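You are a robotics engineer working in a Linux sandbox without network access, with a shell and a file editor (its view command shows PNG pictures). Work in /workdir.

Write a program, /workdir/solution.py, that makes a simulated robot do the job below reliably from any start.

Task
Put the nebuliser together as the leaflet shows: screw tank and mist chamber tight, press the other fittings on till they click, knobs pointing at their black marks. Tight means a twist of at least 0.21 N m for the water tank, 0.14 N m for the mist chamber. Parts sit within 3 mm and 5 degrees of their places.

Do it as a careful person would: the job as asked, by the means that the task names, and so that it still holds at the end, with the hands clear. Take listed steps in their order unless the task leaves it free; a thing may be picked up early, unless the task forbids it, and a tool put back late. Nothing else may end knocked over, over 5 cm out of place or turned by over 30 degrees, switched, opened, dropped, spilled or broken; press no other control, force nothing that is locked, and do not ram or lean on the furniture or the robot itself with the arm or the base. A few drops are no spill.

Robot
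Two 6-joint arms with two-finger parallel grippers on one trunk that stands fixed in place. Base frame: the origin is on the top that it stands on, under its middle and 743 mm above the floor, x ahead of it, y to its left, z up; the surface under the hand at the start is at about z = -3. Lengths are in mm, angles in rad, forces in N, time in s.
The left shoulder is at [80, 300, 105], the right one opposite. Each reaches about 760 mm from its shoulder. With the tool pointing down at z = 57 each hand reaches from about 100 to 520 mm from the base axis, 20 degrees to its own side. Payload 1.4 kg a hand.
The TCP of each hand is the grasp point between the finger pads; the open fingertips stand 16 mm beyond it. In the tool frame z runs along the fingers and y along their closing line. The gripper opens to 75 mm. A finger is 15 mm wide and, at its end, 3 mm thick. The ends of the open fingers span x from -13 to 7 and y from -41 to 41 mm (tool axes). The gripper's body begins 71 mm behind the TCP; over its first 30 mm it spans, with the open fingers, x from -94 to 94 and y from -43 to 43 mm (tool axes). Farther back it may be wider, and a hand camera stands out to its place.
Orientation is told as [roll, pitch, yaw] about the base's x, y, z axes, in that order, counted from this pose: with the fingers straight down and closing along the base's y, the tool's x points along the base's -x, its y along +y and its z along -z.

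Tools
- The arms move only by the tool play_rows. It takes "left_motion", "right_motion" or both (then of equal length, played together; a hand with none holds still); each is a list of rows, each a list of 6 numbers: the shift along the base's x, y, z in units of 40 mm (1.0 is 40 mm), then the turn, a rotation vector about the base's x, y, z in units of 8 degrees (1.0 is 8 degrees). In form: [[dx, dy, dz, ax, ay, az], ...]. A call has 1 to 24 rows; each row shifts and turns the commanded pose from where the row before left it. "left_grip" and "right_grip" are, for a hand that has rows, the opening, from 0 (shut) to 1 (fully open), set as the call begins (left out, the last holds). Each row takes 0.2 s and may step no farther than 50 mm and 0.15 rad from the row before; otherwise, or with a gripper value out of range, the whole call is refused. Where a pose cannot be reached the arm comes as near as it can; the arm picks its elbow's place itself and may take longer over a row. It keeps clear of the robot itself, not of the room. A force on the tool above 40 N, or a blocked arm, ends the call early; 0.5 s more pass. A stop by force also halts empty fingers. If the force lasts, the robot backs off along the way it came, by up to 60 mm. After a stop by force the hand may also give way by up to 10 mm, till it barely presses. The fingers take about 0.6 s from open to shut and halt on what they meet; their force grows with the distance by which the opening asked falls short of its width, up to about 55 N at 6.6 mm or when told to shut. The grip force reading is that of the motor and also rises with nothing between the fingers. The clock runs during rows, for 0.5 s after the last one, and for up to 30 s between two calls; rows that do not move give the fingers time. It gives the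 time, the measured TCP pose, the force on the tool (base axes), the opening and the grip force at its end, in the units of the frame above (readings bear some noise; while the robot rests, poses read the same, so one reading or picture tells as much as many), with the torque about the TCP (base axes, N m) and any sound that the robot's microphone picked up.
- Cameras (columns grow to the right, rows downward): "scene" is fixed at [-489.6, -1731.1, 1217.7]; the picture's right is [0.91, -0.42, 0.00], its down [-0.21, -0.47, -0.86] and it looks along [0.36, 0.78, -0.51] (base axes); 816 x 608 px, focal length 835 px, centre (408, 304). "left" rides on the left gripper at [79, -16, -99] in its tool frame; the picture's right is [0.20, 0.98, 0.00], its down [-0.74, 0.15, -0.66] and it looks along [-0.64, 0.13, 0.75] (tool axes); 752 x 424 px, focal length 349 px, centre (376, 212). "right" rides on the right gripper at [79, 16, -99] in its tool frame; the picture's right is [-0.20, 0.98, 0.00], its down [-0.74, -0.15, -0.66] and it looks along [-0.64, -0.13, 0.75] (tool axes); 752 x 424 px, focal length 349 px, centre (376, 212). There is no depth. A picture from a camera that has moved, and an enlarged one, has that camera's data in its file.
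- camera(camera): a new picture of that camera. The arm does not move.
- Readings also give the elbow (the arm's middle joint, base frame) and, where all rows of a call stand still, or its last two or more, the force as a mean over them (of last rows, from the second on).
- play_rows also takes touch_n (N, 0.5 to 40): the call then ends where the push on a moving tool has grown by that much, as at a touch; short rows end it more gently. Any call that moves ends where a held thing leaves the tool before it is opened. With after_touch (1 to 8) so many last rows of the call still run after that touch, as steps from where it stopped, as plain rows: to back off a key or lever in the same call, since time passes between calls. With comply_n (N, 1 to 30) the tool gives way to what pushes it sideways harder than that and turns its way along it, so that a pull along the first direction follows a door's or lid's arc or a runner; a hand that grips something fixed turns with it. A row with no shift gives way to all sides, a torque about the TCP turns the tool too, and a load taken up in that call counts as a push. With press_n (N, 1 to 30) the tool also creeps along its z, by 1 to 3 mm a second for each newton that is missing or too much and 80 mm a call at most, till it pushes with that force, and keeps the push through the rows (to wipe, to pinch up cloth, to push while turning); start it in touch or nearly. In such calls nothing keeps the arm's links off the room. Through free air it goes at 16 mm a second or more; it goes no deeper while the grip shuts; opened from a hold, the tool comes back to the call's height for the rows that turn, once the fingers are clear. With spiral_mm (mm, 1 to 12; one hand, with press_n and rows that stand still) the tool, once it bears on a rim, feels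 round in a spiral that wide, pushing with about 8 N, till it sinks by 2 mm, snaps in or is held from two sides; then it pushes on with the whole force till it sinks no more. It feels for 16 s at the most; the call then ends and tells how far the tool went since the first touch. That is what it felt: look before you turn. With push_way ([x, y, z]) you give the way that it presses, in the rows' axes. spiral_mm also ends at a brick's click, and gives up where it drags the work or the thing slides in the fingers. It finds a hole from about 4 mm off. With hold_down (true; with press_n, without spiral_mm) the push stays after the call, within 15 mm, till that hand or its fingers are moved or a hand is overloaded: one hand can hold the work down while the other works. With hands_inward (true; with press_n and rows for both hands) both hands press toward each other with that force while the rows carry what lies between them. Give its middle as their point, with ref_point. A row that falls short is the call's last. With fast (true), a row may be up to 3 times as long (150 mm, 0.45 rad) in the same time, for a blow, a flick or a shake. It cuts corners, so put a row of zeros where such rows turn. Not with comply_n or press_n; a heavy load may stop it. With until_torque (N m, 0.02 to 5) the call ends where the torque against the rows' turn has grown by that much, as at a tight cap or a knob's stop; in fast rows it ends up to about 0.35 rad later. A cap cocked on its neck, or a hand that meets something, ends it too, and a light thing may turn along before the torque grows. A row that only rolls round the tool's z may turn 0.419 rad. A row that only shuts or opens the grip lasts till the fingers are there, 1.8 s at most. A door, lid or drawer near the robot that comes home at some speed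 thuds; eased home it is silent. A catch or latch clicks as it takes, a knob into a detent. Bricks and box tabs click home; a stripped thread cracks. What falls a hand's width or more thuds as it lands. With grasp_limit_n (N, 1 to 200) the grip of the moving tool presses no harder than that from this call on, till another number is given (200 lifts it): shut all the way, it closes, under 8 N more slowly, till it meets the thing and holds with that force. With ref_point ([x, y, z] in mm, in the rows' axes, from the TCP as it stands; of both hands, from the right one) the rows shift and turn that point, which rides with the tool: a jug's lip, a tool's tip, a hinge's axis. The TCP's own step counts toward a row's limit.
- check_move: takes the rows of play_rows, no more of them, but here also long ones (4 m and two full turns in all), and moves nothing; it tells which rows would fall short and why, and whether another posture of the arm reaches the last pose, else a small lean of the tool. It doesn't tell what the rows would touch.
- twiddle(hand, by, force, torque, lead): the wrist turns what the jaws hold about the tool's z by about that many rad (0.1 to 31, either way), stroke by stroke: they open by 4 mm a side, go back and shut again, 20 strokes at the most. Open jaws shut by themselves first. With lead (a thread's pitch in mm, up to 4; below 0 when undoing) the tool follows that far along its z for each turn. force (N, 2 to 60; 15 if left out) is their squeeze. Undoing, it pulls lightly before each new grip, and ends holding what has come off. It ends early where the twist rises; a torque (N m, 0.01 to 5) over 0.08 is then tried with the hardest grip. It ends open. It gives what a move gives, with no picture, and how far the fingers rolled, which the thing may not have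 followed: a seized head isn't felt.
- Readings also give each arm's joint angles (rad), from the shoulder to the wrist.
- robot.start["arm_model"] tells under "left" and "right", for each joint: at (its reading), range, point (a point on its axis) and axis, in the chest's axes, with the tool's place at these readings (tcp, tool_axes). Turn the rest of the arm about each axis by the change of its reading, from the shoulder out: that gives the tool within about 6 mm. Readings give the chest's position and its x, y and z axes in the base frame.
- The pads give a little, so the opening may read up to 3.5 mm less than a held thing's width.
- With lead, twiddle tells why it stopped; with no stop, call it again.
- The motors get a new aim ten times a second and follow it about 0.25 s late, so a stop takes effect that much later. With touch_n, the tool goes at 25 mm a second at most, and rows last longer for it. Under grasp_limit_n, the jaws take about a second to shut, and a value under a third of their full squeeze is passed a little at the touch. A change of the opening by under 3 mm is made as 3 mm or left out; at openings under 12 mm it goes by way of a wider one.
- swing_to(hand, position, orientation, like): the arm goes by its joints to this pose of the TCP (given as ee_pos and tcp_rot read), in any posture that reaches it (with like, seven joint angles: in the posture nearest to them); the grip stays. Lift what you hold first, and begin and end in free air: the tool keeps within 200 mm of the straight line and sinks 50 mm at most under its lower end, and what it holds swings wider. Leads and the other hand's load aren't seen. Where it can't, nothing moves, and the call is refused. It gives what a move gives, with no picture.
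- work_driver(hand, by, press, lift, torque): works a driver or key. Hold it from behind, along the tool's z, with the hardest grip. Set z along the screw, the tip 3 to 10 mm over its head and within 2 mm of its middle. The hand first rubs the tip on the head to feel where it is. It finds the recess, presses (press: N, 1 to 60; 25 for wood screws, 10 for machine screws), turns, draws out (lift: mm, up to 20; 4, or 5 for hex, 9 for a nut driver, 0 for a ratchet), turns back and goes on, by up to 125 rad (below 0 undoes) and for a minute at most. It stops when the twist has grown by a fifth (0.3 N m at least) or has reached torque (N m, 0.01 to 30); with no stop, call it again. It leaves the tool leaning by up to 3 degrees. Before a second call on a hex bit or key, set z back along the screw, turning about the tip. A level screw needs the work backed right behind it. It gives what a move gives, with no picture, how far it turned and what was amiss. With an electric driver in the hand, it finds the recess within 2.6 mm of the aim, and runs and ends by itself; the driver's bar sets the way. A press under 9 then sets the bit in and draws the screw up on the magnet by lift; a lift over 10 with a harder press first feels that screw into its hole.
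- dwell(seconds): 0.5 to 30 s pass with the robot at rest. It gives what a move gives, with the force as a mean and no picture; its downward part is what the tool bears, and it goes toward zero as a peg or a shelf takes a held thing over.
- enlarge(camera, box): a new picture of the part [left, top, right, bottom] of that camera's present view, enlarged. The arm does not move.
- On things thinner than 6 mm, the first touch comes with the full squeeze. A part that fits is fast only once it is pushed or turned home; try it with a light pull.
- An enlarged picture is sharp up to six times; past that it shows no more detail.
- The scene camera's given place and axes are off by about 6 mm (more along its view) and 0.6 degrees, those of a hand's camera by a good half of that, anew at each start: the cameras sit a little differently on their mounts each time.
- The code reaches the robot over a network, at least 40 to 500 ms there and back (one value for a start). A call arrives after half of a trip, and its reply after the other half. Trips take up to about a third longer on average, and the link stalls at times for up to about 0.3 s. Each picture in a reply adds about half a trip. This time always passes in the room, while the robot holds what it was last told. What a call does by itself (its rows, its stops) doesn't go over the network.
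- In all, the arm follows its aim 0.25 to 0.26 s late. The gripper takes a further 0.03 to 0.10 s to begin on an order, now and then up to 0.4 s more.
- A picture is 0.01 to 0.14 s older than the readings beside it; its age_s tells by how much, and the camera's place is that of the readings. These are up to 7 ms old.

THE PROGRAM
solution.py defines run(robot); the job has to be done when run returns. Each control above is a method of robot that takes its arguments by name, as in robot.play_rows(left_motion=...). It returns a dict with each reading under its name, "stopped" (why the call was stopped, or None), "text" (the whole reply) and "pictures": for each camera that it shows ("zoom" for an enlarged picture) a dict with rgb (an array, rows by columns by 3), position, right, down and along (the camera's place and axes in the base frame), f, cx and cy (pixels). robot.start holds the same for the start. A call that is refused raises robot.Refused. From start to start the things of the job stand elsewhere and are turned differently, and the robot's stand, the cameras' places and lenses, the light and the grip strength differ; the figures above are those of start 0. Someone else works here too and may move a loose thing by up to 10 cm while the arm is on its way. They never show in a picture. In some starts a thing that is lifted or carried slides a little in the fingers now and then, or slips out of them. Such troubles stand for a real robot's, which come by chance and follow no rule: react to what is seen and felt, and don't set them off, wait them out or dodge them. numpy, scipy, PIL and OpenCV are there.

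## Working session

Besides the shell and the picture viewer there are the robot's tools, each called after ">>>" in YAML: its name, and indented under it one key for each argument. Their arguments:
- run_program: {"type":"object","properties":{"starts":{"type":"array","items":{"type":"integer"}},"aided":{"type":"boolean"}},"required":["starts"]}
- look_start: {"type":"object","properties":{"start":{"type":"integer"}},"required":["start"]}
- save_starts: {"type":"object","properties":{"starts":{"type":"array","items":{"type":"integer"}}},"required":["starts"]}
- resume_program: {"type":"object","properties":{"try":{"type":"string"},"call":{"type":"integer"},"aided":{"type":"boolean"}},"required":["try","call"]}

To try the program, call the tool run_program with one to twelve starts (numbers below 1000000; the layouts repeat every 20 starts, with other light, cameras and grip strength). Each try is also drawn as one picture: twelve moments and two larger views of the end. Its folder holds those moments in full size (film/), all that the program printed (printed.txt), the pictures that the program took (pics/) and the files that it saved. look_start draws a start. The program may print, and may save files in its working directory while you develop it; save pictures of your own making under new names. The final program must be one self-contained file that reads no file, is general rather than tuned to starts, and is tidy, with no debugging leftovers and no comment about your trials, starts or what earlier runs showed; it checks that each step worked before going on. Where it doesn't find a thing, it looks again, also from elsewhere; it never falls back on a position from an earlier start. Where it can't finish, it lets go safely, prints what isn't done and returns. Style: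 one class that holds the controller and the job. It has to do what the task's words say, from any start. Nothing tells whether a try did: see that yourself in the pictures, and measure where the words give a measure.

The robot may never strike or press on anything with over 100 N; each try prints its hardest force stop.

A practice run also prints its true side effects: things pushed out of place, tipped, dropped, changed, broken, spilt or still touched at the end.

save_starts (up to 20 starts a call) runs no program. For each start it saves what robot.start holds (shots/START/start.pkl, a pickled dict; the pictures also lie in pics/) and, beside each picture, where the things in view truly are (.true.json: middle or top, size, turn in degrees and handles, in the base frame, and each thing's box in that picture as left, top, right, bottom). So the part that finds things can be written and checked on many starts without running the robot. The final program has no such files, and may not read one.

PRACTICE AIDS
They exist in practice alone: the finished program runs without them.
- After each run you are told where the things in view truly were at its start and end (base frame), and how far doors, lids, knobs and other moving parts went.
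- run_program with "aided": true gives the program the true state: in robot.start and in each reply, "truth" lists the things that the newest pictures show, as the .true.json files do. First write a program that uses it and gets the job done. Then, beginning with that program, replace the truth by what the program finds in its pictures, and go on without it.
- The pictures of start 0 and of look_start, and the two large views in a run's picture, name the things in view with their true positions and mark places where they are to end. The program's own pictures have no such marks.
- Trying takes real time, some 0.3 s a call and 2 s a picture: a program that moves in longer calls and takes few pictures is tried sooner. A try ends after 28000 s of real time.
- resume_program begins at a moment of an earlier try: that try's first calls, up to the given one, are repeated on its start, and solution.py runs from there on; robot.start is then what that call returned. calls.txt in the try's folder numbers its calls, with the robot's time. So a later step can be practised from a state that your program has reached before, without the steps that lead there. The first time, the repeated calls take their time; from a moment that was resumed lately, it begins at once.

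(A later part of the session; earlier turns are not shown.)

```bash
cd /workdir && wc src/*.py && ls dev runs | head -150
```

```text
  146   705  5580 src/a_geometry.py
   94   571  4667 src/b_shapes.py
  240  1614 12972 src/c_vision.py
  189  1275  9371 src/d_arm.py
   58   528  3424 src/e_parts.py
  219  1266 11305 src/f_belief.py
  149  1003  8880 src/g_motion.py
   47   241  2311 src/h_find.py
  289  1565 14557 src/i_job.py
 1431  8768 73067 total
dev:
__pycache__
_all.py
calib.py
core.py
crop.py
exp.py
fit_006_start2_unit.pkl
fit_006_start9_unit.pkl
full.py
harness.py
leaf.py
mv.py
p.sh
plays.py
q.sh
rep.py
resume.sh
rig.py
see.py
st.py
sum.py
t_cover.py
t_fing.py
t_id.py
t_ik.py
t_kin.py
t_kin2.py
t_lag.py
t_lens.py
t_parts.py
t_plan.py
t_res.py
t_side.py
t_slip.py
t_stiff.py
t_tmp.py
t_unit.py
t_yaw.py
truths.py
util.py
w.py
whole.py

runs:
002_start2
003_start7
004_start2
005_start2
006_start2
006_start9
007_start2
008_start17
009_start2
010_start2
011_start2
012_start2
013_start2
014_start2
015_start2
016_start2
017_start2
018_start2
019_start2
020_start2
021_start2
022_start5
023_start5
024_start5
024_start6
025_start31
025_start5
025_start6
026_start31
026_start6
027_start5
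028_start5
029_start5
030_start0
030_start1
030_start10
030_start2
030_start3
030_start4
030_start6
030_start7
030_start8
030_start9
031_start6
031_start9
```

```bash
cd /workdir && cat src/a_geometry.py src/b_shapes.py src/c_vision.py
```

```text
"""Assembles the nebuliser with two arms, guided by fitting its parts' shapes to the pictures.

Lengths are in mm and angles in rad. A pose is a 4x4 matrix.
"""
from contextlib import suppress
from itertools import product
from types import SimpleNamespace

import cv2
import numpy as np
from scipy.spatial import cKDTree
from scipy.spatial.transform import Rotation

# ---------------------------------------------------------------- geometry

UP = np.array([0.0, 0.0, 1.0])
FINGERS_DOWN = np.diag([-1.0, 1.0, -1.0])
norm = np.linalg.norm


def rot(vector):
    return cv2.Rodrigues(np.array(vector, float))[0]


def rot_z(angle):
    return rot([0, 0, angle])


def turn_of(matrix):
    return Rotation.from_matrix(matrix).as_rotvec()


def pose(place=(0, 0, 0), axes=None):
    result = np.eye(4)
    result[:3, 3] = place
    if axes is not None:
        result[:3, :3] = axes
    return result


def nudge(six):
    """The pose given by a shift and a rotation vector."""
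    return pose(six[:3], rot(six[3:]))


def inverse(frame):
    return np.linalg.inv(frame)


def apply(frame, points):
    return np.asarray(points, float) @ frame[:3, :3].T + frame[:3, 3]


def wrap(angle):
    return (angle + np.pi) % (2 * np.pi) - np.pi


def unit_length(vectors):
    return vectors / np.maximum(norm(vectors, axis=-1, keepdims=True), 1e-9)


def spread(counts):
    """For groups of the given sizes: each member's group and its rank in it."""
    group = np.repeat(np.arange(len(counts)), counts)
    return group, np.arange(len(group)) - (np.cumsum(counts) - counts)[group]


# ---------------------------------------------------------------- shapes

PAINTS = {
    "ground": (95, 95, 99), "white": (150, 150, 150), "grey": (105, 107, 112), "steel": (75, 76, 79),
    "black": (26, 26, 27), "finger": (38, 38, 38), "clear": (112, 114, 120), "navy": (24, 34, 64),
    "water": (58, 82, 118), "green": (30, 84, 46), "red": (112, 24, 26), "blue": (30, 62, 114),
    "yellow": (140, 116, 50), "orange": (145, 72, 20), "teal": (26, 88, 98), "label": (96, 70, 14),
}
PAINT = {name: index for index, name in enumerate(PAINTS)}


def skin(rings, paints, closed=False):
    """The surface over a stack of outlines; a paint holds from its outline to the next."""
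    rings = np.array(rings, float)
    count, size = rings.shape[:2]
    here = np.arange(count * size).reshape(count, size)
    ahead = np.roll(here, -1, axis=1)
    points = rings.reshape(-1, 3)
    faces = np.stack([here[:-1], ahead[:-1], ahead[1:], here[1:]], -1).reshape(-1, 4)
    corner = points[faces]
    normals = unit_length(np.cross(corner[:, 2] - corner[:, 0], corner[:, 3] - corner[:, 1]))
    paint = np.repeat([PAINT[name] for name in paints[:count - 1]], size)
    face = here[:-1]
    around = np.stack([here, ahead, np.vstack([face[:1], face]), np.vstack([face, face[-1:]])], -1)
    along = np.stack([face, here[1:], face, np.roll(face, 1, axis=1)], -1)
    edges = np.vstack([around[:count - closed].reshape(-1, 4), along.reshape(-1, 4)])
    real = norm(normals, axis=1) > 0.5
    edges = edges[(norm(points[edges[:, 0]] - points[edges[:, 1]], axis=1) > 1e-6) & real[edges[:, 2:]].all(1)]
    one, other = edges[:, 2], edges[:, 3]
    sharp = (one == other) | (paint[one] != paint[other]) | ((normals[one] * normals[other]).sum(1) < 0.85)
    return SimpleNamespace(points=points, faces=faces, normals=normals, paint=paint, edges=edges, sharp=sharp)


def join(*meshes):
    first_point = np.cumsum([0] + [len(mesh.points) for mesh in meshes])
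    first_face = np.cumsum([0] + [len(mesh.faces) for mesh in meshes])
    whole = SimpleNamespace(**{key: np.concatenate([getattr(mesh, key) for mesh in meshes])
                               for key in ("points", "normals", "paint", "sharp")})
    whole.faces = np.vstack([mesh.faces + p for mesh, p in zip(meshes, first_point)])
    whole.edges = np.vstack([mesh.edges + [p, p, f, f] for mesh, p, f in zip(meshes, first_point, first_face)])
    return whole


def turned(paint, profile, at=(0, 0), sides=48):
    """A round body from (radius, height) pairs that run up its outside and down its inside."""
    angle = np.arange(sides) * 2 * np.pi / sides
    rings = [np.c_[at[0] + r * np.cos(angle), at[1] + r * np.sin(angle), np.full(sides, z)] for r, z in profile]
    return skin(rings, [paint] * len(profile) if isinstance(paint, str) else paint)


def boxy(paint, core, profile, at=(0, 0), steps=7):
    """A profile led round a rectangle of half sides `core`; one step gives square corners."""
    arc = np.linspace(0, np.pi / 2, steps)
    quarter = np.c_[np.cos(arc), np.sin(arc)] if steps > 1 else np.ones((1, 2))
    signs = np.repeat([(1, 1), (-1, 1), (-1, -1), (1, -1)], steps, axis=0)
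    outward = signs * np.vstack([quarter, quarter[::-1]] * 2)
    rings = [np.c_[at + signs * core + r * outward, np.full(len(signs), z)] for r, z in profile]
    return skin(rings, [paint] * len(profile) if isinstance(paint, str) else paint)


def patch(paint, outline):
    """A flat strip, its outline given anticlockwise."""
    outline = np.array(outline, float)
    return skin([outline, (outline + outline[::-1]) / 2], [paint], closed=True)


def plain(mesh):
    """The same surface without edges to look for."""
    mesh.edges, mesh.sharp = mesh.edges[:0], mesh.sharp[:0]
    return mesh


def block(paint, core, profile):
    """A boxy body with a flat top."""
    sides = boxy(paint, core, profile)
    rim = sides.points.reshape(len(profile), -1, 3)[-1]
    return join(sides, plain(patch(paint if isinstance(paint, str) else paint[-1], rim)))


def unit_shape():
    deck, socket, well, bay = 50, (-64, 0), (12, 30), (76, 30)
    pieces = [
        block(["navy", "white", "white"], (92.98, 45.98), [(21.74, 3.87), (22.06, 14.01), (22.06, 44.74), (18.06, deck)]),
        turned("navy", [(32.79, deck), (32.79, 61.55), (30.93, 61.55), (28.62, 58.01), (28.62, deck)], socket),
        turned("steel", [(10.94, deck + 1e-1), (0, deck + 1e-1)], socket, 32),
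        turned("navy", [(18.12, deck), (18.12, 63.16), (16.0, 63.16), (14.74, 61.1), (14.74, deck)], well),
        boxy("navy", (25.43, 13.37), [(3.43, deck), (3.43, 67.37), (1.59, 67.37), (0, 64.78), (0, deck)], bay, 1)]
    sweep = np.linspace(-0.68, 1.16, 12)
    for x, paint in ((12, "orange"), (76, "teal")):
        middle = np.array([x, -34, deck + 1e-1])
        arc = np.c_[np.cos(sweep), np.sin(sweep), 0 * sweep]
        pieces += [turned("grey", [(3.95, deck), (3.95, 61.38), (0, 61.38)], middle[:2], 16),
                   patch(paint, middle + np.vstack([20.23 * arc, 17.3 * arc[::-1]])),
                   patch("black", middle + [(-3.47, 23.99, 0), (0, 16.14, 0), (3.47, 23.99, 0)])]
    return join(*pieces)


def tank_shape():
    return turned("water", [(26, 0), (28.06, 3.1), (28.06, 31.9), (25.9, 32.1), (25.9, 40.8), (24.2, 41.7),
                            (22.9, 40.8), (22.9, 3.5), (0, 3.5)])


def cup_shape():
    return turned("green", [(17.28, 0), (22.26, 20.96), (22.26, 26.3), (25.7, 26.3), (25.7, 27.76), (22.26, 27.76),
                            (22.26, 38), (20.27, 38), (19.14, 35.94), (19.14, 20.96), (14.96, 3.1), (0, 3.1)])


def baffle_shape():
    return turned("red", [(14.1, 1.0), (14.1, 2.55), (2.85, 2.55), (2.85, 29.9), (15.0, 29.9), (15.0, 31.9),
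                          (5.95, 37.3), (5.95, 52.45), (5.0, 54.0), (0, 54.0)], sides=36)


def chamber_shape():
    return turned(["grey", "clear", "clear", "white", "white", "white", "grey", "clear"],
                  [(29.8, 0), (29.8, 15.3), (29.75, 35.65), (11.05, 49.9), (11.05, 61.8), (9.65, 64.0), (7.9, 64.0),
                   (7.9, 49.9), (0, 49.9)])


def filter_shape():
    return turned("yellow", [(12.6, 0), (14, 2.2), (14, 25.64), (12.5, 28), (0, 28)])


def battery_shape():
    label = [(-20.0, -13.32, 23.23), (20.0, -13.32, 23.23), (20.0, -13.32, 44.16), (-20.0, -13.32, 44.16)]
    return join(block("black", (25 - 1.99, 13 - 1.99), [(1.17, 0), (1.99, 0.97), (1.99, 48.25), (0.41, 50.15), (0, 50.15)]),
                patch("label", label))


def cover_shape():
    rings = [(r, 32) for r in (20.7, 15.1, 13.45, 10.07, 8.38, 5.07, 3.35, 0)]
    return turned(["grey"] * 2 + ["grey", "black"] * 4, [(22, 0), (22, 29.5)] + rings)


def knob_shape(paint):
    pointer = [[(-1.37, 1.07, z), (1.37, 1.07, z), (1.37, 12.6, z), (-1.37, 12.6, z)] for z in (17.82, 17.85)]
    return join(turned(paint, [(14.07, 0), (14.1, 15.52), (12.55, 17.82), (0, 17.82)]),
                skin(pointer, ["white"]), plain(patch("white", pointer[1])))


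def tube_shape():
    return turned("blue", [(14.7, 0), (14.7, 29.3), (11.05, 32.0), (11.05, 42.7), (9.6, 45.0), (7.9, 45.0),
                           (7.9, 0)])


def mouthpiece_shape():
    angle = np.arange(24) * np.pi / 12
    spout = pose([0, 0, 23.8], rot([-0.11, 0, 0]))
    ovals = [apply(spout, np.c_[a * np.cos(angle), np.full(24, -y), b * np.sin(angle)])
             for a, b, y in ((11.02, 4.56, 8), (13.01, 4.19, 36.44), (10.84, 2.66, 36.44), (0, 0, 36.44))]
    return join(turned("white", [(14.71, 0), (14.71, 25.92), (10.67, 31.91), (0, 31.91)]),
                skin(ovals, ["white", "white", "black"]))


def finger_shape(side):
    """One finger in the tool's frame, its pad at y = 0."""
    cuts = ((-62, 7, -95, 3.86, 26.6), (-55.28, 7, -95, 3.86, 26.6), (-38, 7, -52.98, 2.82, 19.33),
            (-9.92, 7, -28.47, 0.98, 7.54), (16, 7, -4.72, 0, 2.91))
    rings = [[(front, side * inner, z), (front, side * outer, z), (back, side * outer, z),
              (back, side * inner, z)][::side] for z, front, back, inner, outer in cuts]
    return join(skin(rings, ["finger"] * 4), plain(patch("finger", rings[-1])))


SHAPES = {
    "unit": unit_shape(), "water tank": tank_shape(), "dose cup": cup_shape(), "mist baffle": baffle_shape(),
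    "mist chamber": chamber_shape(), "air filter": filter_shape(), "battery pack": battery_shape(),
    "filter cover": cover_shape(), "timer knob": knob_shape("orange"), "mist knob": knob_shape("teal"),
    "pleated tube": tube_shape(), "mouthpiece": mouthpiece_shape(),
    "finger+": finger_shape(1), "finger-": finger_shape(-1),
    "palm": plain(block("finger", (51, 62), [(1, -90), (1, -62)])),
}
SHAPES["palm"].points[:, 0] -= 44


# ---------------------------------------------------------------- pictures

EDGE_NOISE = 2.0  # pixels; more than an edge point's scatter, since neighbours err together
GOOD_FIT = 0.36


def looks(rgb):
    """Log brightness and two hue values, the latter the same in light and shade."""
    rgb = np.asarray(rgb, np.float32)
    red, green, blue = rgb[..., 0], rgb[..., 1], rgb[..., 2]
    level = (red + green + blue) / 3 + 8
    return np.stack([np.log(level), (red - green) / level, ((red + green) / 2 - blue) / level], -1)


LOOKS = looks(list(PAINTS.values()))
HUE_SLACK = np.float32([{"ground": 0.2, "clear": 0.2, "navy": 0.16, "black": 0.15}.get(name, 0.1) for name in PAINTS])


def develop(picture):
    """A camera's reply as a view with even brightness and no colour cast."""
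    rgb = cv2.GaussianBlur(np.asarray(picture["rgb"], np.float32), (0, 0), 0.6)
    pixels = rgb[::6, ::6].reshape(-1, 3)
    level = pixels.mean(1)
    light = pixels[level >= np.percentile(level, 60)]
    cast = np.median(light / (light.mean(1, keepdims=True) + 1e-3), axis=0)
    rgb *= (135 / (np.percentile(level, 92) + 1) / np.maximum(cast, 0.2)).astype(np.float32)
    axes = Rotation.from_matrix(np.array([picture["right"], picture["down"], picture["along"]]).T).as_matrix()
    return SimpleNamespace(rgb=rgb, f=float(picture["f"]), centre=np.array([picture["cx"], picture["cy"]]) - 0.5,
                           told=pose(picture["position"], axes))


def shrunk(view, factor):
    if factor <= 1:
        return view
    rows, columns = (size // factor for size in view.rgb.shape[:2])
    rgb = cv2.resize(view.rgb[:rows * factor, :columns * factor], (columns, rows), interpolation=cv2.INTER_AREA)
    return SimpleNamespace(rgb=rgb, f=view.f / factor, centre=(view.centre + 0.5) / factor - 0.5)


def project(view, points):
    return view.centre + view.f * points[..., :2] / np.maximum(points[..., 2:], 1)


def inside(view, pixels, margin=0):
    return ((pixels >= margin) & (pixels <= np.array(view.rgb.shape[1::-1]) - 1 - margin)).all(-1)


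def sample(image, pixels):
    """The image's values at a table of pixels."""
    return cv2.remap(image, pixels.astype(np.float32), None, cv2.INTER_LINEAR, borderMode=cv2.BORDER_REPLICATE)


def stage(view, meshes, frames):
    """The faces that look toward the camera, of meshes posed in the camera's frame."""
    corners, planes, paints, owners, bodies = [], [], [], [], []
    for index, (mesh, frame) in enumerate(zip(meshes, frames)):
        points, normals = apply(frame, mesh.points), mesh.normals @ inverse(frame[:3, :3])
        offset = (normals * points[mesh.faces[:, 0]]).sum(1)
        front = offset < -1e-6
        shown = front & (points[mesh.faces, 2].min(1) > 8)
        corners.append(project(view, points)[mesh.faces[shown]])
        planes.append(normals[shown] / offset[shown, None])
        paints.append(mesh.paint[shown])
        owners.append(np.full(shown.sum(), index))
        bodies.append((points, front))
    return SimpleNamespace(corners=np.concatenate(corners), planes=np.concatenate(planes), bodies=bodies,
                           paint=np.concatenate(paints + [[0]]), owner=np.concatenate(owners + [[-1]]))


def first_hit(view, scene, pixels):
    """The nearest face (-1 for none) and its depth at each pixel."""
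    low, high = scene.corners.min(1), scene.corners.max(1)
    order = np.argsort(pixels[:, 0])
    columns, rows = pixels[order].T
    begin = np.searchsorted(columns, low[:, 0])
    face, rank = spread(np.searchsorted(columns, high[:, 0]) - begin)
    ray = begin[face] + rank
    near = (rows[ray] >= low[face, 1]) & (rows[ray] <= high[face, 1])
    face, ray = face[near], order[ray[near]]
    arms = scene.corners[face] - pixels[ray, None]
    ahead = np.roll(arms, -1, axis=1)
    within = (arms[..., 0] * ahead[..., 1] - arms[..., 1] * ahead[..., 0] <= 1e-6).all(1)
    face, ray = face[within], ray[within]
    plane = scene.planes[face]
    depth = 1 / np.maximum((plane[:, :2] * (pixels[ray] - view.centre)).sum(1) / view.f + plane[:, 2], 1e-6)
    back_to_front = np.argsort(-depth)
    nearest, distance = np.full(len(pixels), -1), np.full(len(pixels), np.inf)
    nearest[ray[back_to_front]], distance[ray[back_to_front]] = face[back_to_front], depth[back_to_front]
    return nearest, distance


def visible_edges(view, meshes, frames, wanted, gap):
    """Points every `gap` pixels on the edges that the wanted meshes show, with the paint on both sides."""
    scene = stage(view, meshes, frames)
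    found = []
    for index in wanted:
        mesh, (points, front) = meshes[index], scene.bodies[index]
        one, other = front[mesh.edges[:, 2]], front[mesh.edges[:, 3]]
        drawn = ((one != other) | (mesh.sharp & one)) & (points[mesh.edges[:, :2], 2].min(1) > 15)
        edges = mesh.edges[drawn]
        run = project(view, points[edges[:, 1]]) - project(view, points[edges[:, 0]])
        length = norm(run, axis=1)
        ends = np.cumsum(length)
        marks = np.arange(gap / 2, length.sum() - 1e-6, gap)
        edge = np.searchsorted(ends, marks)
        share = ((ends[edge] - marks) / length[edge])[:, None]
        local = share * mesh.points[edges[edge, 0]] + (1 - share) * mesh.points[edges[edge, 1]]
        found.append((np.full(len(edge), index), local, apply(frames[index], local),
                      unit_length(run[edge, ::-1] * [1, -1]), (one != other)[drawn][edge],
                      (edges[edge, 2] == edges[edge, 3]) | (mesh.paint[edges[edge, 2]] != mesh.paint[edges[edge, 3]]), edges[edge, :2], share))
    body, local, point, normal, outline, painted, ends, share = (np.concatenate(column) for column in zip(*found))
    pixel = project(view, point)
    keep = np.flatnonzero(inside(view, pixel, 3))
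    probes = pixel[keep] + np.array([0, -1.5, 1.5])[:, None, None] * normal[keep]
    face, depth = (value.reshape(3, -1) for value in first_hit(view, scene, probes.reshape(-1, 2)))
    seen = depth[0] > point[keep, 2] - 0.6
    keep, paint = keep[seen], scene.paint[face[1:, seen]]
    bold = (paint[0] != paint[1]) & (outline[keep] | painted[keep])
    if bold.any():
        clear = bold | (cKDTree(pixel[keep[bold]]).query(pixel[keep])[0] > 4.5)
        keep, paint = keep[clear], paint[:, clear]
    return SimpleNamespace(body=body[keep], local=local[keep], point=point[keep], pixel=pixel[keep],
                           normal=normal[keep], outline=outline[keep], paint=paint,
                           ends=ends[keep], share=share[keep])


def hue_match(seen, paint):
    """How well (0 to 1) a hue suits a paint, which may look paler or deeper than it is."""
    red, yellow = LOOKS[paint, 1], LOOKS[paint, 2]
    depth = np.clip((seen[..., 1] * red + seen[..., 2] * yellow) / (red ** 2 + yellow ** 2 + 1e-6), 0.45, 1.4)
    miss = (seen[..., 1] - depth * red) ** 2 + (seen[..., 2] - depth * yellow) ** 2
    slack = HUE_SLACK[paint] + 0.22 * depth * np.hypot(red, yellow)
    return 1 / (1 + (miss / (2 * slack ** 2)) ** 2)


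def edge_match(before, after, paint):
    """How well (0 to 1) the looks on the two sides of edges suit their paints."""
    first, second = paint[0][:, None], paint[1][:, None]
    step, wanted = after - before, LOOKS[second] - LOOKS[first]
    hue = np.hypot(wanted[..., 1], wanted[..., 2])
    by_hue, by_light = hue > 0.3, abs(wanted[..., 0]) > 0.75
    hue_step = (step[..., 1] * wanted[..., 1] + step[..., 2] * wanted[..., 2]) * (by_hue / (hue ** 2 + 1e-6))
    light_step = step[..., 0] * (by_light / (wanted[..., 0] + 1e-6))
    right_way = np.where(by_hue | by_light, np.clip(3 * np.maximum(hue_step, light_step), 0.04, 1), 0.6)
    return right_way * (0.1 + 0.9 * hue_match(before, first)) * (0.1 + 0.9 * hue_match(after, second))


def edge_scores(image, pixels, normals, paint):
    """How much the image of looks has the expected edge at each of a table of pixels."""
    before, after = sample(image, pixels - 1.2 * normals), sample(image, pixels + 1.2 * normals)
    step = after - before
    contrast = step[..., 0] ** 2 + step[..., 1] ** 2 + step[..., 2] ** 2
    return edge_match(before, after, paint) * contrast / (contrast + 0.01)


def find_edges(view, edges, reach):
    """The likeliest places of each edge point along its normal: offsets and their weights."""
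    offsets = np.arange(-reach - 3, reach + 4)
    line = edges.pixel[:, None] + offsets[:, None] * edges.normal[:, None]
    tangent = edges.normal[:, None, ::-1] * [1, -1]
    profile = sum(sample(view.rgb, line + side * tangent) for side in (-1.3, 0, 1.3)) / 3
    slope = norm(profile[:, 2:] - profile[:, :-2], axis=2)
    left, middle, right = slope[:, 1:-3], slope[:, 2:-2], slope[:, 3:-1]
    peak = (middle >= left) & (middle > right)
    place = offsets[3:-3] + np.clip((right - left) / (2 * (2 * middle - left - right) + 1e-6), -0.5, 0.5)
    seen = looks(profile)
    weight = peak * edge_match(seen[:, 1:-5], seen[:, 5:-1], edges.paint) * middle ** 2 / (middle ** 2 + 100)
    best = np.argsort(-weight, axis=1)[:, :4]
    return np.take_along_axis(place, best, 1), np.take_along_axis(weight, best, 1)


def edge_slopes(view, edges, slopes, directions):
    """Pixels that each edge point goes along its direction for a unit change of each unknown."""
    x, y, z = edges.point.T
    pull = np.c_[directions, -(directions[:, 0] * x + directions[:, 1] * y) / z] * (view.f / z)[:, None]
    lever = (pull[:, :, None] * np.c_[edges.local, np.ones(len(z))][:, None]).reshape(-1, 12)
    result = np.zeros((len(z), slopes.shape[0]))
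    for body in np.unique(edges.body):
        own = edges.body == body
        result[own] = lever[own] @ slopes[:, body, :3].reshape(-1, 12).T
    return result


def search_edges(view, edges, slopes):
    """The likeliest unknowns, by trying all shifts of the edges and their two largest changes of shape."""
    count = len(edges.body)
    flow = np.stack([edge_slopes(view, edges, slopes, np.tile(way, (count, 1))) for way in np.eye(2)], 1)
    drift = flow.mean(0)
    steer = drift.T @ np.linalg.inv(drift @ drift.T + 0.01 * np.eye(2))
    across = np.einsum("nk,nku->nu", edges.normal, flow) @ (np.eye(len(steer)) - steer @ drift)
    _, sizes, modes = np.linalg.svd(across / np.sqrt(count), full_matrices=False)
    grids = [np.linspace(-2.4, 2.4, 2 * min(int(size * 1.3 + 0.3), 4) + 1) if size > 0.55 else [0] for size in sizes[:2]]
    reach = np.minimum(3.5 * norm(drift, axis=1) + 2, 24).astype(int)
    shifts = np.stack(np.meshgrid(*(np.arange(-r, r + 1) for r in reach)), -1).astype(np.float32)
    some = np.linspace(0, count - 1, min(count, 170)).astype(int)
    image, normals = looks(view.rgb), edges.normal[some, None].astype(np.float32)
    best = (-np.inf, None)
    for amounts in product(*grids):
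        shape = np.array(amounts) @ modes[:len(amounts)]
        pixels = (edges.pixel + flow @ shape)[some, None].astype(np.float32) + shifts.reshape(-1, 2)
        score = edge_scores(image, pixels, normals, edges.paint[:, some]).mean(0).reshape(shifts.shape[:2])
        guesses = shape + shifts.reshape(-1, 2) @ steer.T
        score = cv2.GaussianBlur(score, (0, 0), 0.6).ravel() - 0.002 * (guesses ** 2).sum(1)
        if score.max() > best[0]:
            best = (score.max(), guesses[score.argmax()])
    return best[1]


def fit_edges(view, edges_at, slopes):
    """Fits unknowns of unit variance, from coarse to fine. Gives the quality, the unknowns and their information."""
    guess, prior = np.zeros(len(slopes)), np.eye(len(slopes))
    edges = edges_at(guess, view, 5)
    if len(edges.body) < 8:
        return 0.0, guess, prior, edges
    doubt = np.sqrt((edge_slopes(view, edges, slopes, edges.normal) ** 2).sum(1).mean())
    factor = int(np.clip(min(max(doubt / 3, 2), np.ptp(edges.pixel, axis=0).mean() / 45), 1, 6))
    level = shrunk(view, factor)
    edges = edges_at(guess, level, 1.5)
    if len(edges.body) >= 8:
        guess = search_edges(level, edges, slopes)
    for factor in [factor] + [2] * (factor > 2) + [1, 1]:
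        level = shrunk(view, factor)
        edges = edges_at(guess, level, 3 if factor == 1 else 2)
        if len(edges.body) < 8:
            return 0.0, guess, prior, edges
        places, weights = find_edges(level, edges, 5)
        slope, step = edge_slopes(level, edges, slopes, edges.normal), np.zeros(len(guess))
        for blur in (2.0, 1.5, 1.2, 1.0, 0.8, 0.7, 0.7):
            near = weights * np.exp(-0.5 * ((places - (slope @ step)[:, None]) / blur) ** 2)
            total = near.sum(1)
            aim, trust = (near * places).sum(1) / (total + 1e-9), total / (total + 0.12)
            weighted = slope.T * trust * (factor / EDGE_NOISE) ** 2
            certainty = prior + weighted @ slope
            step = np.linalg.solve(certainty, weighted @ aim - guess)
        guess = guess + step
    edges.W = trust
    telling = np.where(edges.paint[0] != edges.paint[1], 1.0, 0.3)
    return np.average(trust, weights=telling), guess, certainty, edges
```

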